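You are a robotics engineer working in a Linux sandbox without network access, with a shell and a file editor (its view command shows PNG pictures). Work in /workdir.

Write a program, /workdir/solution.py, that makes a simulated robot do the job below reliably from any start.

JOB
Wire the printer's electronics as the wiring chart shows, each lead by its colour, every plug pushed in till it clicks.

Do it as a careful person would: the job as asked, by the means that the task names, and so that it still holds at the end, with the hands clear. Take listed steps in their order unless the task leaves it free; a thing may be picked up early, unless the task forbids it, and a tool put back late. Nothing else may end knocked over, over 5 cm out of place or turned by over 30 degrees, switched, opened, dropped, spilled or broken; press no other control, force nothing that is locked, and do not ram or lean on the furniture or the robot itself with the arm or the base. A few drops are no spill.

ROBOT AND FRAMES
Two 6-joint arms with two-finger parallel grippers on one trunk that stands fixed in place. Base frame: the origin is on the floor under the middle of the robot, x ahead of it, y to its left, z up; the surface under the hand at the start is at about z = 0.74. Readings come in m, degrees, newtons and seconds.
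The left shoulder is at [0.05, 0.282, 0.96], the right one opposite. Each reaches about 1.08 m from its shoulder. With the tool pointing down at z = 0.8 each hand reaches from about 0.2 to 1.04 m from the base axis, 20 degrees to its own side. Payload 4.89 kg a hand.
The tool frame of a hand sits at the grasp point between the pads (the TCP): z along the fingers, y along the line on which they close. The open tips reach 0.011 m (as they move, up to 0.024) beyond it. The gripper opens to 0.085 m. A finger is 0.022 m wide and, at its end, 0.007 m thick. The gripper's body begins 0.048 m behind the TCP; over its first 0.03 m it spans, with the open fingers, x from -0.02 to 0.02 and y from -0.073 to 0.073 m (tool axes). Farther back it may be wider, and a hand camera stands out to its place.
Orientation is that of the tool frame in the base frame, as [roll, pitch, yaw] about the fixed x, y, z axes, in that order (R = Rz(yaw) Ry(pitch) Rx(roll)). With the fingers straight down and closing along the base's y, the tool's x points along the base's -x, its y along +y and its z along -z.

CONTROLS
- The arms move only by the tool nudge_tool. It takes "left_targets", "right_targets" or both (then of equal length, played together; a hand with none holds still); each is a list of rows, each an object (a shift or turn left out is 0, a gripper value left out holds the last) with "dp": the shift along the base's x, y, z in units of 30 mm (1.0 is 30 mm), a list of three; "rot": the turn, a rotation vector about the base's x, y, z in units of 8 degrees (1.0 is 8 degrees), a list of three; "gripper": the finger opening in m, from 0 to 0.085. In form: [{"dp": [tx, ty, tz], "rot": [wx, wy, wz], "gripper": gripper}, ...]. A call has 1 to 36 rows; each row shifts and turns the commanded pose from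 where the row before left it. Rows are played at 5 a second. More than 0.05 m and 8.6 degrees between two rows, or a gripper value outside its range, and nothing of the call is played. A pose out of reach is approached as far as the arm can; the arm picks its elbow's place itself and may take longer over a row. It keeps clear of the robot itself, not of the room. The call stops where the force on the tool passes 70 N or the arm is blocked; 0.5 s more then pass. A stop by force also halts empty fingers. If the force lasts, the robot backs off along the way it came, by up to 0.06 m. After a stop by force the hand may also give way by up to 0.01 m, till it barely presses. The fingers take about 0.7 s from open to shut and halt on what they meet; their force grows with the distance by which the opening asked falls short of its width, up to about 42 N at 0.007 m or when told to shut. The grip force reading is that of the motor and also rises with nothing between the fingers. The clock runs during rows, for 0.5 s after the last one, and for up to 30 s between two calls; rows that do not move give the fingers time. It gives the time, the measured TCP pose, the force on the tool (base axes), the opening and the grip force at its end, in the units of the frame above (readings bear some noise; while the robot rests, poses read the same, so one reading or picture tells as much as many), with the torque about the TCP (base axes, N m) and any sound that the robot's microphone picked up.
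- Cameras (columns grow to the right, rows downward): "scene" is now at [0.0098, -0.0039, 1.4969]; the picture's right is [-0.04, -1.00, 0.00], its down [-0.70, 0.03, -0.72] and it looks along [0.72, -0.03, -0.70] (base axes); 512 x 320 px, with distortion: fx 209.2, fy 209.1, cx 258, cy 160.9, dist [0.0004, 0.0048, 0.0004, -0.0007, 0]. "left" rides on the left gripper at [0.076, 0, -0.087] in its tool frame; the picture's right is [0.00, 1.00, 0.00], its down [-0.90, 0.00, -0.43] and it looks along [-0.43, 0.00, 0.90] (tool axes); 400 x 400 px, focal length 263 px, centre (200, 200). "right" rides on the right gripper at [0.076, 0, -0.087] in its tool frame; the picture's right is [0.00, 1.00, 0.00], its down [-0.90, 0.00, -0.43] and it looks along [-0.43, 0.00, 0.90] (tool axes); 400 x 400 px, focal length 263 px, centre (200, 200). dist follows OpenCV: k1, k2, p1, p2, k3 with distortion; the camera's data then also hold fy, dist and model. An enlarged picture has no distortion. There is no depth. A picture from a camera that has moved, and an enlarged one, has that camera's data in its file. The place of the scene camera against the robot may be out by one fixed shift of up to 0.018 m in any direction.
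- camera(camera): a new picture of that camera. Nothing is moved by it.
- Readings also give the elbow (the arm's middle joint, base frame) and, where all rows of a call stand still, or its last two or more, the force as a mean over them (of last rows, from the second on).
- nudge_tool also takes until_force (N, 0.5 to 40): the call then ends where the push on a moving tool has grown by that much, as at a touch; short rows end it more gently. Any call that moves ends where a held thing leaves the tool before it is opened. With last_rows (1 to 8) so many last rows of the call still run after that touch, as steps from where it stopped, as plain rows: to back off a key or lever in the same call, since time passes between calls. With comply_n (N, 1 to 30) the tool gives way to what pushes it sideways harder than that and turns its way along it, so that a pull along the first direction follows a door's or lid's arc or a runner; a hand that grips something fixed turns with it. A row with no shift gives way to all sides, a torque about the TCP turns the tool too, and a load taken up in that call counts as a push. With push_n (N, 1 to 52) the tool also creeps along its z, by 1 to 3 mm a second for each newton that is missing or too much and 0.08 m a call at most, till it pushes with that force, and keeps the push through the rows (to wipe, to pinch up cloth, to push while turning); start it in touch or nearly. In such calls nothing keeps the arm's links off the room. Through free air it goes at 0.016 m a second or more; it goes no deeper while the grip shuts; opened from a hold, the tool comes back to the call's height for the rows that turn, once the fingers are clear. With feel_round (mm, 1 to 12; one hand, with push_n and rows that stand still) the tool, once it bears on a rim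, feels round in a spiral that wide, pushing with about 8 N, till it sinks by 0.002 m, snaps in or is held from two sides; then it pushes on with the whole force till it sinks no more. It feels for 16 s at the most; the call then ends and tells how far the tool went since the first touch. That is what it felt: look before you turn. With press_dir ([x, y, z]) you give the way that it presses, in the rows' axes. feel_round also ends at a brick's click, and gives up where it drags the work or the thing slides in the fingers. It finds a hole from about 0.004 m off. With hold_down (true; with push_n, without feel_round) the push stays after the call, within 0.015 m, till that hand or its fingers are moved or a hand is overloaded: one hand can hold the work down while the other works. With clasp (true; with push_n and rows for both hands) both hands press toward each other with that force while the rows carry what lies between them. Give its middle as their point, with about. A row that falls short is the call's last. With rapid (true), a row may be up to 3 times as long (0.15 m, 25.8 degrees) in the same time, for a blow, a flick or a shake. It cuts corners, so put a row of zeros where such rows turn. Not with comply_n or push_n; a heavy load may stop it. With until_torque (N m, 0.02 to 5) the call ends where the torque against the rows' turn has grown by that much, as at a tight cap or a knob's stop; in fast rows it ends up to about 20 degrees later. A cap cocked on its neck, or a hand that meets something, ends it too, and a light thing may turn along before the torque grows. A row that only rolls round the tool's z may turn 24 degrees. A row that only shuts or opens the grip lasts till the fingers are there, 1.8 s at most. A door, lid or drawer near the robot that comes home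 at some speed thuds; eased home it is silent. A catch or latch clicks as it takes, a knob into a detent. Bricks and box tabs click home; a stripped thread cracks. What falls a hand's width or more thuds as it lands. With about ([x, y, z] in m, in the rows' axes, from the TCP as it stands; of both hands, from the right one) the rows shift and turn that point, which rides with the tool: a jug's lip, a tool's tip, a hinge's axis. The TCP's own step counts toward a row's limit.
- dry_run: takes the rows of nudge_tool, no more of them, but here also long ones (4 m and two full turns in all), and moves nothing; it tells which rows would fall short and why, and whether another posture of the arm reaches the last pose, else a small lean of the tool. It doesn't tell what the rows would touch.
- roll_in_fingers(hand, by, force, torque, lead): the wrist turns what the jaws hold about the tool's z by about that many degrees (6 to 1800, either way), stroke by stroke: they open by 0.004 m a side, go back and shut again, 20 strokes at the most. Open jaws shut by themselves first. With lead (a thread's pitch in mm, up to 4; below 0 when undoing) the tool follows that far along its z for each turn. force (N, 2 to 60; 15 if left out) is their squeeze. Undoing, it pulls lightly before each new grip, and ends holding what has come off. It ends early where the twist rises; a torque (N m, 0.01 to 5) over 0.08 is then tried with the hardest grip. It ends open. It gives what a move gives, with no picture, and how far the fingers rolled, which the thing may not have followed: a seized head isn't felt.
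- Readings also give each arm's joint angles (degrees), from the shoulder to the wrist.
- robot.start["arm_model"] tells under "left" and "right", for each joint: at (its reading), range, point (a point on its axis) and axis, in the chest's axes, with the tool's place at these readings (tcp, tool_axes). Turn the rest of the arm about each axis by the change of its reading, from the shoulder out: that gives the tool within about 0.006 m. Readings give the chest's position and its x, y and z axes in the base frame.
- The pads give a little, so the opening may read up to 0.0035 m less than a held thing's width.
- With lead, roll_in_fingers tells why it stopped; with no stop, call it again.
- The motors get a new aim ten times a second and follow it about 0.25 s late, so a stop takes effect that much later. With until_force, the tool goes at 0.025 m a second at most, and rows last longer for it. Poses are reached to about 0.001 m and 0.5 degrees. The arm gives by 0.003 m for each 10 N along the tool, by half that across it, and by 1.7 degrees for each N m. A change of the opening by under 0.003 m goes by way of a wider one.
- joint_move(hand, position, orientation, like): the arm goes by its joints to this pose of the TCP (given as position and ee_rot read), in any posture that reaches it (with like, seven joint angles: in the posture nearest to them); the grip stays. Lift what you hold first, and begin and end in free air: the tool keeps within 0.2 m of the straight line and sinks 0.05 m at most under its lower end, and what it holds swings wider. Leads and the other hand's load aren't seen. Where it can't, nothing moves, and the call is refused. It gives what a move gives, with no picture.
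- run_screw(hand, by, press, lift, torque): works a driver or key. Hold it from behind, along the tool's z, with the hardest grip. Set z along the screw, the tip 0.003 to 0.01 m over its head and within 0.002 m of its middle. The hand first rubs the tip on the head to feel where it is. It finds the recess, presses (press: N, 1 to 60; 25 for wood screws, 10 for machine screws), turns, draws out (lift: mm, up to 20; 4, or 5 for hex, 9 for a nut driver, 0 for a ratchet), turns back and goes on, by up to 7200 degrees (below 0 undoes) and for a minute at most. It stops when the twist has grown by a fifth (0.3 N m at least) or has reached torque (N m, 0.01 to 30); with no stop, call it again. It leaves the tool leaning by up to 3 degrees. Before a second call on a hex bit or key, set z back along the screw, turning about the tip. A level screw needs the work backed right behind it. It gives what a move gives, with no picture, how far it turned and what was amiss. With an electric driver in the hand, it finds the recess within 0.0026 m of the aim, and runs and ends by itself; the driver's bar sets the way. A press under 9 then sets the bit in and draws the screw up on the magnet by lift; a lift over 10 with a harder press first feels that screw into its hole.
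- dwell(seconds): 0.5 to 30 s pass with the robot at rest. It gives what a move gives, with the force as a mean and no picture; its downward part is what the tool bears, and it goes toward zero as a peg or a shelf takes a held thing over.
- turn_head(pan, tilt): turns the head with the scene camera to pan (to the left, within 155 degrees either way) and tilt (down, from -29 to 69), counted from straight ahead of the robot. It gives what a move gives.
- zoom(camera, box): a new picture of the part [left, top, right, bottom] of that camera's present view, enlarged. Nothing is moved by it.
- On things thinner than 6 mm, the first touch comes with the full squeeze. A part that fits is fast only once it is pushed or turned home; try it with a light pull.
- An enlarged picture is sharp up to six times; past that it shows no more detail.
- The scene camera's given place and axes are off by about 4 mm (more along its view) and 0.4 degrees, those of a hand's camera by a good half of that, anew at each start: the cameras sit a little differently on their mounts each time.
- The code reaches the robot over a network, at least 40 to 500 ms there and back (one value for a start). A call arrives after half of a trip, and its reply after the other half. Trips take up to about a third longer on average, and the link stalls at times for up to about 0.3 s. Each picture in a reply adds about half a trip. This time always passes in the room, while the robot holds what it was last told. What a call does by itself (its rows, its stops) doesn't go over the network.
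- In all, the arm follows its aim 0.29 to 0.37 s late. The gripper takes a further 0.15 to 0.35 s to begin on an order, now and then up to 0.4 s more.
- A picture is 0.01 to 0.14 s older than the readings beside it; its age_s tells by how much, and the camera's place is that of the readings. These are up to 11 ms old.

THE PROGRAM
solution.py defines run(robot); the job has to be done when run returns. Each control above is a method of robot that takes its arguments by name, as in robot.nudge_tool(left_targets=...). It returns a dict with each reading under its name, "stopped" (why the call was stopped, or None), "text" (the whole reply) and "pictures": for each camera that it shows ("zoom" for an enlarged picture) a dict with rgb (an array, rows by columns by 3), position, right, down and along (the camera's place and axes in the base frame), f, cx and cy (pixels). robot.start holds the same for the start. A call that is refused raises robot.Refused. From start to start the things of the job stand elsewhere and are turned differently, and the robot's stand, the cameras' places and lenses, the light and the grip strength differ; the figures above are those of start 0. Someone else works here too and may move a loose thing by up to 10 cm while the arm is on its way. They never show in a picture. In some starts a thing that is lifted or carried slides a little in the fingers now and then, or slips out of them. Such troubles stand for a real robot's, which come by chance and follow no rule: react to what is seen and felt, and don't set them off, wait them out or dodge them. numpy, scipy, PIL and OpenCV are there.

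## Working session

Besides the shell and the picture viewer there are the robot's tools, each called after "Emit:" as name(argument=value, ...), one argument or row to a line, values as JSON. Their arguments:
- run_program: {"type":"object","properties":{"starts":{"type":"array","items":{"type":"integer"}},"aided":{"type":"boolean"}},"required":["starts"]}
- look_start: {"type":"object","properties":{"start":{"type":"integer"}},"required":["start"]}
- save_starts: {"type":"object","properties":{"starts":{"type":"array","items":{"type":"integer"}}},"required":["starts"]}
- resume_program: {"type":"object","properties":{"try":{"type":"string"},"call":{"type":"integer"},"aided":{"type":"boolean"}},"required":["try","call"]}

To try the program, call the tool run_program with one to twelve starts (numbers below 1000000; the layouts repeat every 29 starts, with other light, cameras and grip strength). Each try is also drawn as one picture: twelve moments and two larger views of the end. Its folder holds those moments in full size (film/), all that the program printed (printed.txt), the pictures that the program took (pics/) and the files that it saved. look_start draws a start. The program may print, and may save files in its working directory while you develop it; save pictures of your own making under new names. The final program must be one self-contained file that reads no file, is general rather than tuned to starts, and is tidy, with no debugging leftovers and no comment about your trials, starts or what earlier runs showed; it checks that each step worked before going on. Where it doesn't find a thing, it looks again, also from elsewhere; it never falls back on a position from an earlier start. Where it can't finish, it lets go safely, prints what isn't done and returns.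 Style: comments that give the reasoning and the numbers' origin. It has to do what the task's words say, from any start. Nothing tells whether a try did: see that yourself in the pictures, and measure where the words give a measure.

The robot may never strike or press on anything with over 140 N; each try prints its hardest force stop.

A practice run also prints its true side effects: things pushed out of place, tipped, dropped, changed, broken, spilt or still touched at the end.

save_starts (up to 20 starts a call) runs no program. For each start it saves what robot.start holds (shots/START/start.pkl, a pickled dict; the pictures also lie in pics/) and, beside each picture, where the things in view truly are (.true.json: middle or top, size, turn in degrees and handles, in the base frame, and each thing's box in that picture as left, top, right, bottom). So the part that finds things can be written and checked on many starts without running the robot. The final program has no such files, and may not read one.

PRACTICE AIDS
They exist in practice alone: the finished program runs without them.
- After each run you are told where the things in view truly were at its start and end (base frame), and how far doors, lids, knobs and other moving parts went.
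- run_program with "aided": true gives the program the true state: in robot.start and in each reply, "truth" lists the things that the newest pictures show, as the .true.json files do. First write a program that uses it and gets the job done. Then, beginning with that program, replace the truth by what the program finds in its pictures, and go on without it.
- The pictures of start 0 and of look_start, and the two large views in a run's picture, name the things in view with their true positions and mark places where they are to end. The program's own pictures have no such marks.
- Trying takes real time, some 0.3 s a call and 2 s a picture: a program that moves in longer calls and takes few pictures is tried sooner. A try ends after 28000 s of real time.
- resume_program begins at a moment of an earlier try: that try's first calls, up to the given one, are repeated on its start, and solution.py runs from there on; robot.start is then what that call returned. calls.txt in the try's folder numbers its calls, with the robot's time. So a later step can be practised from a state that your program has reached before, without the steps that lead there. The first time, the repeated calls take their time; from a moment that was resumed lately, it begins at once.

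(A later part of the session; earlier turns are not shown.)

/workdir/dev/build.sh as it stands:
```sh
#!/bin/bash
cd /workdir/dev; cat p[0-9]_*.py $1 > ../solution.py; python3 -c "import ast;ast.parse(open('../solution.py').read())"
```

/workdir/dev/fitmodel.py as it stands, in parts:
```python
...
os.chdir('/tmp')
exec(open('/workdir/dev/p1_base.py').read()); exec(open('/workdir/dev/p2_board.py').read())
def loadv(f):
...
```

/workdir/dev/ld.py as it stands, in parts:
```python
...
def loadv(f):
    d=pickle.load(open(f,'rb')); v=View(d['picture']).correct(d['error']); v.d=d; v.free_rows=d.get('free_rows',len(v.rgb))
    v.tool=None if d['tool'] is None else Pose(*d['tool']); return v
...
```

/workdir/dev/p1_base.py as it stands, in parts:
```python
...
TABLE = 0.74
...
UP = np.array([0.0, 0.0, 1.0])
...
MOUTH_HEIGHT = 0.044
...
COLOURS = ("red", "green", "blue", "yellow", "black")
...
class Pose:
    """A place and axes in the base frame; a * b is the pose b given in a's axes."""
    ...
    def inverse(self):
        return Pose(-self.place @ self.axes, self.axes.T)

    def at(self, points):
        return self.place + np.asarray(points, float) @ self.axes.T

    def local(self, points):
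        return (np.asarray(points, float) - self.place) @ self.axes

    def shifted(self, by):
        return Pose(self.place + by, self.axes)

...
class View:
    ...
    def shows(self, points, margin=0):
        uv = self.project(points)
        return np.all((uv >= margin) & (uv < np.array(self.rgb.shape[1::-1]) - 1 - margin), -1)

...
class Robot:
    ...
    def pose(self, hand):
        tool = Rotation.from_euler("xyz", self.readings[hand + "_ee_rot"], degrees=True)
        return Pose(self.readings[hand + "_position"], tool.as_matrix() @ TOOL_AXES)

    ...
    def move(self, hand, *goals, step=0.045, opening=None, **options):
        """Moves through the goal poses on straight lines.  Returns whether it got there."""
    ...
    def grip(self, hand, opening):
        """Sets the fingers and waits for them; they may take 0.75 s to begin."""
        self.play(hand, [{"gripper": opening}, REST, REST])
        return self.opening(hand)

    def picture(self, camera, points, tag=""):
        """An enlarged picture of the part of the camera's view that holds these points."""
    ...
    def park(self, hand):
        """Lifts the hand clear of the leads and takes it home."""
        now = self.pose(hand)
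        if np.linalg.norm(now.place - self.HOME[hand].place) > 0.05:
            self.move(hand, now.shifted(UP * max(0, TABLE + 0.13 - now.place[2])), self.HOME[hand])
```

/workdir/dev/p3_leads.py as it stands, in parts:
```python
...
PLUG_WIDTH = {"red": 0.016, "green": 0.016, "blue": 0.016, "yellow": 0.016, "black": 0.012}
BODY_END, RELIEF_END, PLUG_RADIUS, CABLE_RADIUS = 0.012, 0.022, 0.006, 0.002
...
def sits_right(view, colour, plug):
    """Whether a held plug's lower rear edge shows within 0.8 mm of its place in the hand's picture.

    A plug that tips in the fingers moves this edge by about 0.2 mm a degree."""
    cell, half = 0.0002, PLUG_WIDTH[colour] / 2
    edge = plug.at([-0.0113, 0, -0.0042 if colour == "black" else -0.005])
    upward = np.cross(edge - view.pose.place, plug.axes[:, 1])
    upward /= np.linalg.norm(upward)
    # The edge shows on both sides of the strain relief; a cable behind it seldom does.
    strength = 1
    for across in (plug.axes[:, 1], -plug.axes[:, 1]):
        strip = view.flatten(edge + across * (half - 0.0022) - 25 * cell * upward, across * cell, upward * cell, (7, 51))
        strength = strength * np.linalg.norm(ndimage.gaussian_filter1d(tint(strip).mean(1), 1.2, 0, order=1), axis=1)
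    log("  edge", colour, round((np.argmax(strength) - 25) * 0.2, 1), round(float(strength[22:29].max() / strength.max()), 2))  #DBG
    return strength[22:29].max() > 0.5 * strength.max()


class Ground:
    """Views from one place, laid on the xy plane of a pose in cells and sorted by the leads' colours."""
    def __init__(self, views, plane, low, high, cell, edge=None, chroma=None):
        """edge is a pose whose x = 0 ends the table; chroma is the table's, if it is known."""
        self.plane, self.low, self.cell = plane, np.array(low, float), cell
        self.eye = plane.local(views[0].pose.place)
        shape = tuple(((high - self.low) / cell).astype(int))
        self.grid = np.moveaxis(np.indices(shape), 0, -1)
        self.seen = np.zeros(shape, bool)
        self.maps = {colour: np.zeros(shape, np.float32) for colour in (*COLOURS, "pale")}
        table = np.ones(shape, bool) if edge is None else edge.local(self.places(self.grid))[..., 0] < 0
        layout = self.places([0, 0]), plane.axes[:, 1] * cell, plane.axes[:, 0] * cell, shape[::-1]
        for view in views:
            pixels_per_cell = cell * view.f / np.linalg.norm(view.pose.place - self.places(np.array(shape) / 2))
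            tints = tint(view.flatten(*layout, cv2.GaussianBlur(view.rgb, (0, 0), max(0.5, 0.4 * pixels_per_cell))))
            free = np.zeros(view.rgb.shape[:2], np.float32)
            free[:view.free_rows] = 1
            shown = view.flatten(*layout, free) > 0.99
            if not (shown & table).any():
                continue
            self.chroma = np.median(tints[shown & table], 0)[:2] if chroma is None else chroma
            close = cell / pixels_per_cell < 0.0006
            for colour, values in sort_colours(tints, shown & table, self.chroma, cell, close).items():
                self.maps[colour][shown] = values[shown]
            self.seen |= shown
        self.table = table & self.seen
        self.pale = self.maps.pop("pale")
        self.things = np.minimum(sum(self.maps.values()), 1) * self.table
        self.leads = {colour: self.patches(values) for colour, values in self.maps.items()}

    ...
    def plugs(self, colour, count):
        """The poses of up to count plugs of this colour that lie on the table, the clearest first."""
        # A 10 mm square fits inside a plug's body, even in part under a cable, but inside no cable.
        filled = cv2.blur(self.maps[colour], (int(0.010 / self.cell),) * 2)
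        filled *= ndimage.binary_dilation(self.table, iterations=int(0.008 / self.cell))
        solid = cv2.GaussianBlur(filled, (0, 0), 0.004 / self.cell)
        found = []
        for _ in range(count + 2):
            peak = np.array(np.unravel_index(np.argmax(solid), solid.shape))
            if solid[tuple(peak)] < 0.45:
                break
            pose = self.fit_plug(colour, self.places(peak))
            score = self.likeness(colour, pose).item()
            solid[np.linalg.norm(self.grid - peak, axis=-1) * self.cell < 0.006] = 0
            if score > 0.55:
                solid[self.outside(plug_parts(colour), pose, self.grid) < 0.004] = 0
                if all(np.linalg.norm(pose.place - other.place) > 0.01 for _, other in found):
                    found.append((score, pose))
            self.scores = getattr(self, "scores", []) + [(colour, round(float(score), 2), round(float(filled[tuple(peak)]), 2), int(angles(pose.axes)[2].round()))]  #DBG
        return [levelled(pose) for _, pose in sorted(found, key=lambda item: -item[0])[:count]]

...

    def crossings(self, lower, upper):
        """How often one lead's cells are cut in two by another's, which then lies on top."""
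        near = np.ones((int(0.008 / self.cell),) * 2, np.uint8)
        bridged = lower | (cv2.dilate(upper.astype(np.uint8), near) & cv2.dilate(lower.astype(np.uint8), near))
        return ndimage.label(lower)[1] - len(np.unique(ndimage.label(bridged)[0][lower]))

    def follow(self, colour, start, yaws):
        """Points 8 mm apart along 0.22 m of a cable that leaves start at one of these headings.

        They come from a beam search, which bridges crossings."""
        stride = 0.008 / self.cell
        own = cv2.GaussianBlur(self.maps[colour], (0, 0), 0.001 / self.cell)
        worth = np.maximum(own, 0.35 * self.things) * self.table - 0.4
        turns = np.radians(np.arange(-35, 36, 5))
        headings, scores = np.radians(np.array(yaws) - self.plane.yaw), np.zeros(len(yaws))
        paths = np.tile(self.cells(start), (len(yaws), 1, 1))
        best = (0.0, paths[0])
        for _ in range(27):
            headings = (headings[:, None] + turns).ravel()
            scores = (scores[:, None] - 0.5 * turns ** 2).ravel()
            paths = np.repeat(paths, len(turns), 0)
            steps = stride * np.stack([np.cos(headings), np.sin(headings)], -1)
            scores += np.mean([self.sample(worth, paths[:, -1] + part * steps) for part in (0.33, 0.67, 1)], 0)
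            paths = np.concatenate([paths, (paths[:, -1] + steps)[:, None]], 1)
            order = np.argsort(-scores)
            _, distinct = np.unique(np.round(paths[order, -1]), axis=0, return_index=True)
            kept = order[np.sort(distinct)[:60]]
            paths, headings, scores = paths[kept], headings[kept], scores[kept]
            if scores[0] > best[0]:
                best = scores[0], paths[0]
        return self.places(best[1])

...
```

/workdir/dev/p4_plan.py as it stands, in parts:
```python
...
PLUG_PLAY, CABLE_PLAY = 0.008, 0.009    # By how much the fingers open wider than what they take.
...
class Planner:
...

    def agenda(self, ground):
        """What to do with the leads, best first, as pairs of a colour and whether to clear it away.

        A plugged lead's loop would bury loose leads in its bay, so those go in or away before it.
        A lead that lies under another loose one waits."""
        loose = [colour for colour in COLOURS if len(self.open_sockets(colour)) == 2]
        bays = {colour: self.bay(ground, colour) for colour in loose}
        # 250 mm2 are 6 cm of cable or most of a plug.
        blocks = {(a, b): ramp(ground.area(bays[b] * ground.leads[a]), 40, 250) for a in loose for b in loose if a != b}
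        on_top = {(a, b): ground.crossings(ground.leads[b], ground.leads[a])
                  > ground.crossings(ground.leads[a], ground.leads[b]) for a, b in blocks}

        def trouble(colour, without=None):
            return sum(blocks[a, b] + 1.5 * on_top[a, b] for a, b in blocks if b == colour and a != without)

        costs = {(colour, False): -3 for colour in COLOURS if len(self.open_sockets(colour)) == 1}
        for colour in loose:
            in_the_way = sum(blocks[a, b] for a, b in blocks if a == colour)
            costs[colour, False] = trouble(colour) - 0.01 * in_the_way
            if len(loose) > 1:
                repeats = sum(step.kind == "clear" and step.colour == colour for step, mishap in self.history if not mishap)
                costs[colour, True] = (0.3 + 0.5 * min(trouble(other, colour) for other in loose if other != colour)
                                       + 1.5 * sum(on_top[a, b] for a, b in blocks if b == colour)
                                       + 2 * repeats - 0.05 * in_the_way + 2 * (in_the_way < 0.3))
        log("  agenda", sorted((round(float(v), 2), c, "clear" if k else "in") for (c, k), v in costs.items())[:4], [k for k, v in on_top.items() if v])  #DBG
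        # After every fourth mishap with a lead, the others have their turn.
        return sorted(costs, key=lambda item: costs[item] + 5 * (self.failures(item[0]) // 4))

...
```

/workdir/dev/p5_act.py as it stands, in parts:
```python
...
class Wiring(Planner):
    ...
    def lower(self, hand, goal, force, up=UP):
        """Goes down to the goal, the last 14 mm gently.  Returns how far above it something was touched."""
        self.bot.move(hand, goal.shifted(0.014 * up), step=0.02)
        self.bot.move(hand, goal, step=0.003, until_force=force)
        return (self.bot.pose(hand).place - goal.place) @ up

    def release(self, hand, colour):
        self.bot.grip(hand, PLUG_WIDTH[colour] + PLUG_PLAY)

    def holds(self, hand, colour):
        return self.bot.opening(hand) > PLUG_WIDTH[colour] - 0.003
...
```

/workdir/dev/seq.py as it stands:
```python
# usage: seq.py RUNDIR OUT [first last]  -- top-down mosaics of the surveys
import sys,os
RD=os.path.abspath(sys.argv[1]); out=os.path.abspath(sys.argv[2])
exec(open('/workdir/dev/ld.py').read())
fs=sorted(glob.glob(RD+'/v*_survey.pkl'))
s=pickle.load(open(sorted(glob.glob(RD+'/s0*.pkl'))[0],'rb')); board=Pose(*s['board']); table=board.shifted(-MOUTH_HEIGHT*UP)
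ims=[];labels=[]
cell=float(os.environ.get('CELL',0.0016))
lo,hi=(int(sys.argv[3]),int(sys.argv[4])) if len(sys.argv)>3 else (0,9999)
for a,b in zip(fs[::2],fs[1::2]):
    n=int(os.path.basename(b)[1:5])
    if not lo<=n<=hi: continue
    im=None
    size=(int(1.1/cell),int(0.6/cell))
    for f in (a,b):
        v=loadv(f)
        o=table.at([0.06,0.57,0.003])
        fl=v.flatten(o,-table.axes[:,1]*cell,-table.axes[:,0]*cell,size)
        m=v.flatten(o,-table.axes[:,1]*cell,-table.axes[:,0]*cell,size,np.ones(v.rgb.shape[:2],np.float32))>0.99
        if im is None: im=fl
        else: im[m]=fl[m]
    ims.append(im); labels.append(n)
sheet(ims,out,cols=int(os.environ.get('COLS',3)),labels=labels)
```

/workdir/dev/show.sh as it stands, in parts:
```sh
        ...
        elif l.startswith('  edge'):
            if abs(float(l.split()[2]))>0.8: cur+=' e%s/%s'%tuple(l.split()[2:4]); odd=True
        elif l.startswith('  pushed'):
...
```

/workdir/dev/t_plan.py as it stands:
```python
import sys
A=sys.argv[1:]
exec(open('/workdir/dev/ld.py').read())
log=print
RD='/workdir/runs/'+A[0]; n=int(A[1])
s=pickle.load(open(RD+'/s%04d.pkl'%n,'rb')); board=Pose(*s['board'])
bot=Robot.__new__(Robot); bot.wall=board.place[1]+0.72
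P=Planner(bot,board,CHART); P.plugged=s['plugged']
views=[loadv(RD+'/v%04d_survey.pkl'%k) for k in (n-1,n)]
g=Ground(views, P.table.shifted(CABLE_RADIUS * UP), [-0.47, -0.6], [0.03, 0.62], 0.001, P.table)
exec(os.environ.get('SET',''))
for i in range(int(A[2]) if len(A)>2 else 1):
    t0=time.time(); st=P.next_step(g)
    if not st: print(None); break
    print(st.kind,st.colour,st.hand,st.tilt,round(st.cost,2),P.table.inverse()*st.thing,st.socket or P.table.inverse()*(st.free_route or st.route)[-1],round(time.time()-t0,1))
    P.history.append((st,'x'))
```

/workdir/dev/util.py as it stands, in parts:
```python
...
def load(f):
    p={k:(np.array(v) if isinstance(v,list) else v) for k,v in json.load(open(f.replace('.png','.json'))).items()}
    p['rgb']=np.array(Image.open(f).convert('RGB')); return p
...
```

View /tmp/a.png

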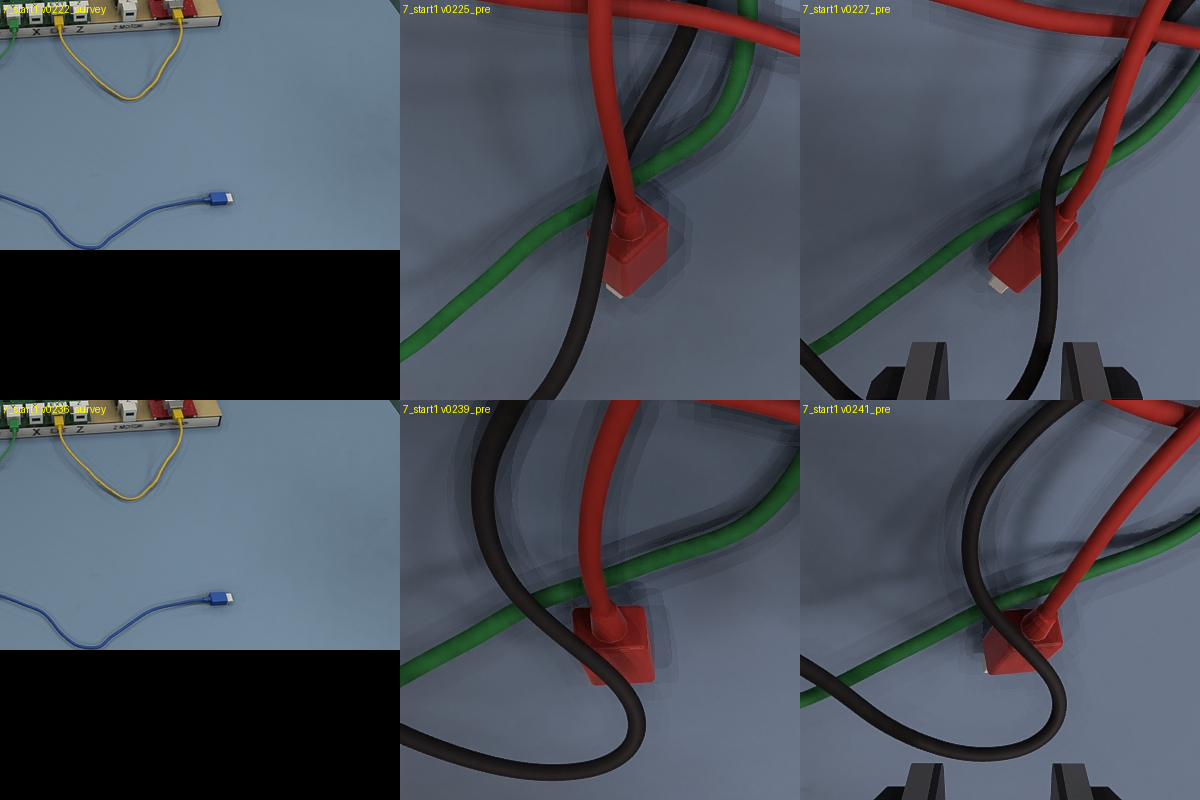

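```bash
cd /workdir/dev; awk '/^STEP #205 /,/^RESULT/' ../runs/017_start1/log.txt | cut -c1-150 | grep -v "fits\|picture" | sed -n '1p;9,30p'; CELL=0.0022 COLS=3 python3 seq.py ../runs/017_start1 /tmp/a.png 180 262; cat > t_sc.py <<'EOF'
import sys
A=sys.argv[1:]
exec(open('/workdir/dev/ld.py').read())
RD='/workdir/runs/'+A[0]; n=int(A[1])
s=pickle.load(open(RD+'/s%04d.pkl'%n,'rb')); board=Pose(*s['board']); table=board.shifted(-MOUTH_HEIGHT*UP)
views=[loadv(RD+'/v%04d_survey.pkl'%k) for k in (n-1,n)]
g=Ground(views, table.shifted(CABLE_RADIUS * UP), [-0.47, -0.6], [0.03, 0.62], 0.001, table)
print([table.inverse()*p for p in g.plugs(A[2],2)],g.scores)
EOF
python3 t_sc.py 017_start18 103 black
```

```text
STEP #205 insert red left 20 cost 0.26 thing [-0.3161 -0.0180 0.0063 | -127.1 0.0 0.0] goal X over [] cpu 0.7
   #213 t=561.4 left 19 [0.7287 0.0306 0.8228 | -0.3 20.2 0.0] F [ 0.5 -0.4 -0.3] open 0.016 {'until_force': 4} 
  held TRUE ['[-0.4 -0.6 -0.3] y-1 t90 z[0.796, 0.808]']
  edge red -1.0 0.22
   #215 t=563.2 left 2 [0.7493 0.0296 0.8446 | -0.3 20.2 0.0] F [ 0.5 -0.3 -0.2] open 0.016  
  held TRUE ['[-1.  -0.6 -0.1] y-1 t90 z[0.818, 0.83]']
  edge red -1.2 0.09
   #217 t=565.0 left 2 [0.7352 0.0184 0.8245 | -0.3 20.2 0.0] F [ 1.4 -0.9 -0.5] open 0.016  
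   #218 t=566.7 left 4 [0.7348 0.0207 0.7793 | 0.3 20.6 -0.0] F [-0.5  0.2 -0.4] open 0.016  
   #219 t=569.0 left 6 [0.7351 0.0209 0.7665 | -0.3 20.1 -0.0] F [0.3 0.6 0.2] open 0.016 {'until_force': 3} ["stopped in row 6 (left hand): the force
   #220 t=570.7 left 3 [0.7351 0.0209 0.7666 | -0.3 20.1 0.1] F [ 1.   0.6 -0.5] open 0.0264  
RESULT insert red slid
[[0.0094 0.0852 0.0061 | -2.7 0.0 0.0], [-0.2674 0.3550 0.0061 | 124.8 0.0 0.0]] [('black', 0.58, 0.95, 0), ('black', 0.62, 0.76, 0), ('black', 0.66, 0.78, 0), ('black', 0.31, 0.64, 0)]
```

View /tmp/a.png

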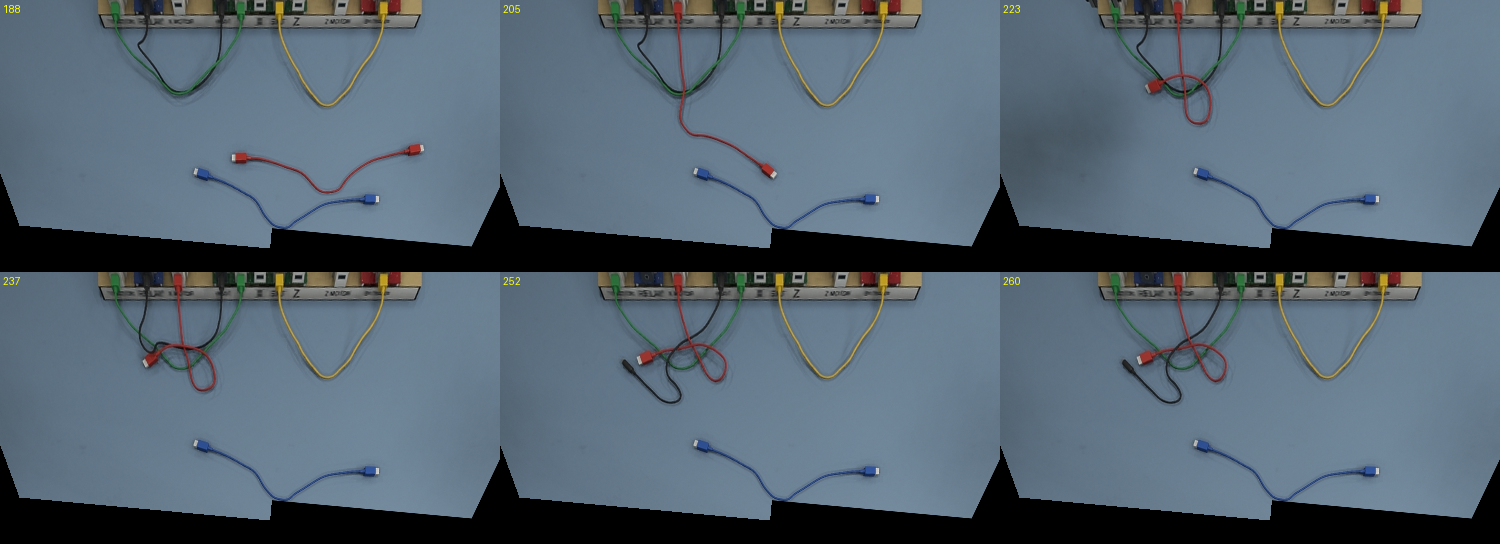

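```bash
cd /workdir/dev; cat > t_top.py <<'EOF'
import sys
exec(open('/workdir/dev/ld.py').read())
from collections import Counter
def cross(lower,upper,k):
    near=np.ones((k,k),np.uint8); n8=np.ones((8,8),np.uint8)
    bridged = lower | (cv2.dilate(upper.astype(np.uint8), n8) & cv2.dilate(lower.astype(np.uint8), near))
    return ndimage.label(lower)[1] - len(np.unique(ndimage.label(bridged)[0][lower]))
st=Counter(); seen=set()
for RD in sorted(sum([glob.glob('/workdir/runs/'+p) for p in sys.argv[1:]],[])):
    for sf in sorted(glob.glob(RD+'/s0*.pkl'))[:22]:
        s=pickle.load(open(sf,'rb')); n=int(sf[-8:-4])
        if not s['history']: continue
        last,m=s['history'][-1]
        if m not in (None,'slid') or last['kind']=='tow': continue
        board=Pose(*s['board']); table=board.shifted(-MOUTH_HEIGHT*UP)
        g=Ground([loadv(RD+'/v%04d_survey.pkl'%k) for k in (n-1,n)], table.shifted(CABLE_RADIUS * UP), [-0.47, -0.6], [0.03, 0.62], 0.001, table)
        a=last['colour']; A=g.leads[a].copy(); A[430:]=0
        for b in COLOURS:
            B=g.leads[b].copy(); B[430:]=0
            if a==b or not (cv2.dilate(A.astype(np.uint8),np.ones((9,9)))&B).any(): continue
            key=('K' if a=='black' else 'c')+' on '+('K' if b=='black' else 'c')
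            for k in (8,16):
                st[key,k,int(np.sign(cross(B,A,k)-cross(A,B,k)))]+=1
for k in sorted(st): print(k,st[k])
EOF
OMP_NUM_THREADS=1 python3 t_top.py '01[67]_*' 014_start1? ; grep -h -B1 "^RESULT" ../runs/01[3467]*/log.txt | grep -o "open 0.02[5-9][0-9]*" | sort | uniq -c
```

```text
('K on c', 8, -1) 9
('K on c', 8, 0) 33
('K on c', 8, 1) 17
('K on c', 16, -1) 11
('K on c', 16, 0) 30
('K on c', 16, 1) 18
('c on K', 8, -1) 1
('c on K', 8, 0) 30
('c on K', 8, 1) 7
('c on K', 16, -1) 1
('c on K', 16, 0) 26
('c on K', 16, 1) 11
('c on c', 8, -1) 4
('c on c', 8, 0) 48
('c on c', 8, 1) 18
('c on c', 16, -1) 6
('c on c', 16, 0) 23
('c on c', 16, 1) 41
      1 open 0.0261
      1 open 0.0264
      1 open 0.0269
```

```bash
cd /workdir/dev; python3 - <<'EOF'
def rep(a,b,cnt=1):
    global s
    assert a in s,a
    s=s.replace(a,b,cnt)
s=open('p3_leads.py').read()
rep('''    """Whether a held plug's lower rear edge shows within 0.8 mm of its place in the hand's picture.

    A plug that tips in the fingers moves this edge by about 0.2 mm a degree."""
    cell, half = 0.0002, PLUG_WIDTH[colour] / 2
    edge = plug.at([-0.0113, 0, -0.0042 if colour == "black" else -0.005])
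''','''    """Whether a held plug's lower rear edge shows within 1.3 mm of its place in the hand's picture.

    A plug that tips in the fingers moves this edge by 0.2 mm a degree, and up to 7 degrees it still goes in."""
    cell, half = 0.0002, PLUG_WIDTH[colour] / 2
    edge = plug.at([-0.0113, 0, -0.0042 if colour == "black" else -0.0054])
''')
rep('strength[22:29].max() / strength.max()','strength[20:31].max() / strength.max()')
rep('return strength[22:29].max()','return strength[20:31].max()')
a=s.index('    def crossings('); b=s.index('    def follow(')
s=s[:a]+'''    def near(self, colour, reach):
        """The cells within reach of a lead."""
        return cv2.dilate(self.leads[colour].astype(np.uint8), np.ones((int(2 * reach / self.cell),) * 2)) > 0

    def crossings(self, lower, upper):
        """How often one lead is cut in two by another, which then lies on top."""
        cells = self.leads[lower]
        bridged = cells | (self.near(upper, 0.004) & self.near(lower, 0.008))
        return ndimage.label(cells)[1] - len(np.unique(ndimage.label(bridged)[0][cells]))

'''+s[b:]
rep('''            if score > 0.55:
''','''            # Beyond the table's end it is a plug in its socket that shows.
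            if score > 0.55 and self.edge.local(pose.place)[0] < 0.001:
''')
rep('''        self.plane, self.low, self.cell = plane, np.array(low, float), cell
''','''        self.plane, self.low, self.cell, self.edge = plane, np.array(low, float), cell, edge
''')
open('p3_leads.py','w').write(s)

s=open('p4_plan.py').read()
rep('''        on_top = {(a, b): ground.crossings(ground.leads[b], ground.leads[a])
                  > ground.crossings(ground.leads[a], ground.leads[b]) for a, b in blocks}
''','''        on_top = {(a, b): self.lies_on(ground, a, b) for a, b in blocks}
''')
rep('''    def agenda(self, ground):''','''    def lies_on(self, ground, upper, lower):
        """Whether one lead lies on another.  Where they meet, the one laid down last is on top."""
        laid = {step.colour: i for i, (step, mishap) in enumerate(self.history)
                if step.kind != "tow" and mishap not in ("out of reach", "moved", "blocked")}
        return (ground.near(upper, 0.004) & ground.leads[lower]).any() and (
            (laid.get(upper, -1), ground.crossings(lower, upper)) > (laid.get(lower, -1), ground.crossings(upper, lower)))

    def agenda(self, ground):''')
open('p4_plan.py','w').write(s)

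s=open('p5_act.py').read()
rep('''        self.bot.grip(hand, PLUG_WIDTH[colour] + PLUG_PLAY)

''','''        """Opens the fingers, and wider while a plug that its cable has turned stays wedged between them."""
        for opening in PLUG_WIDTH[colour] + PLUG_PLAY + np.array([0, 0.012, 0.024]):
            if self.bot.grip(hand, opening) < opening + 0.001:
                break

''')
open('p5_act.py','w').write(s)

s=open('p1_base.py').read()
rep('''        """Lifts the hand clear of the leads and takes it home."""
        now = self.pose(hand)
        if np.linalg.norm(now.place - self.HOME[hand].place) > 0.05:
            self.move(hand, now.shifted(UP * max(0, TABLE + 0.13 - now.place[2])), self.HOME[hand])''','''        """Lifts the hand clear of the leads and takes it home; the fingers open wide, so that they take nothing along."""
        now = self.pose(hand)
        if now.place[2] < TABLE + 0.07:
            self.move(hand, now.shifted(0.035 * UP), step=0.02)
        if np.linalg.norm(now.place - self.HOME[hand].place) > 0.05:
            self.move(hand, now.shifted(UP * max(0, TABLE + 0.16 - now.place[2])), self.HOME[hand], opening=0.04)''')
open('p1_base.py','w').write(s)
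EOF
python3 t_sc.py 017_start18 103 black; python3 t_plan.py 017_start18 81 | cut -c1-200; sed -i 's/^P=Planner(bot,board,CHART); P.plugged=s\[.plugged.\]/&; P.history=[(Step(**{**d,"thing":Pose(*d["thing"])}),m) for d,m in s["history"]] if not os.environ.get("NOH") else []/' t_plan.py;  python3 t_plan.py 017_start18 81 | cut -c1-200; sed -i 's/^    if not st: print(None); break/&/' t_plan.py; sed -i 's/abs(float(l.split()\[2\]))>0.8/abs(float(l.split()[2]))>1.1/' show.sh
```

```text
[[-0.2674 0.3550 0.0061 | 124.8 0.0 0.0]] [('black', 0.58, 0.95, 0), ('black', 0.62, 0.76, 0), ('black', 0.66, 0.78, 0), ('black', 0.31, 0.64, 0)]
  agenda [(-0.02, 'red', 'in'), (0.22, 'red', 'clear'), (0.25, 'yellow', 'clear'), (1.02, 'green', 'in')] [('red', 'black')]
  plugs red [([-0.4267 -0.2119 0.0061 | -141.0 0.0 0.0], 8, 0.0), ([-0.1108 0.0014 0.0061 | 16.8 0.0 0.0], 8, 0.0)]
insert red left 20 0.55 [-0.1108 0.0014 0.0061 | 16.8 0.0 0.0] X 1.6
  agenda [(-0.02, 'red', 'in'), (0.22, 'red', 'clear'), (0.25, 'yellow', 'clear'), (1.02, 'green', 'in')] [('red', 'black')]
  plugs red [([-0.4267 -0.2119 0.0061 | -141.0 0.0 0.0], 8, 0.0), ([-0.1108 0.0014 0.0061 | 16.8 0.0 0.0], 8, 0.0)]
insert red left 20 0.55 [-0.1108 0.0014 0.0061 | 16.8 0.0 0.0] X 1.6
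```

```bash
cd /workdir/dev; ./build.sh
```

```text
(no output)
```

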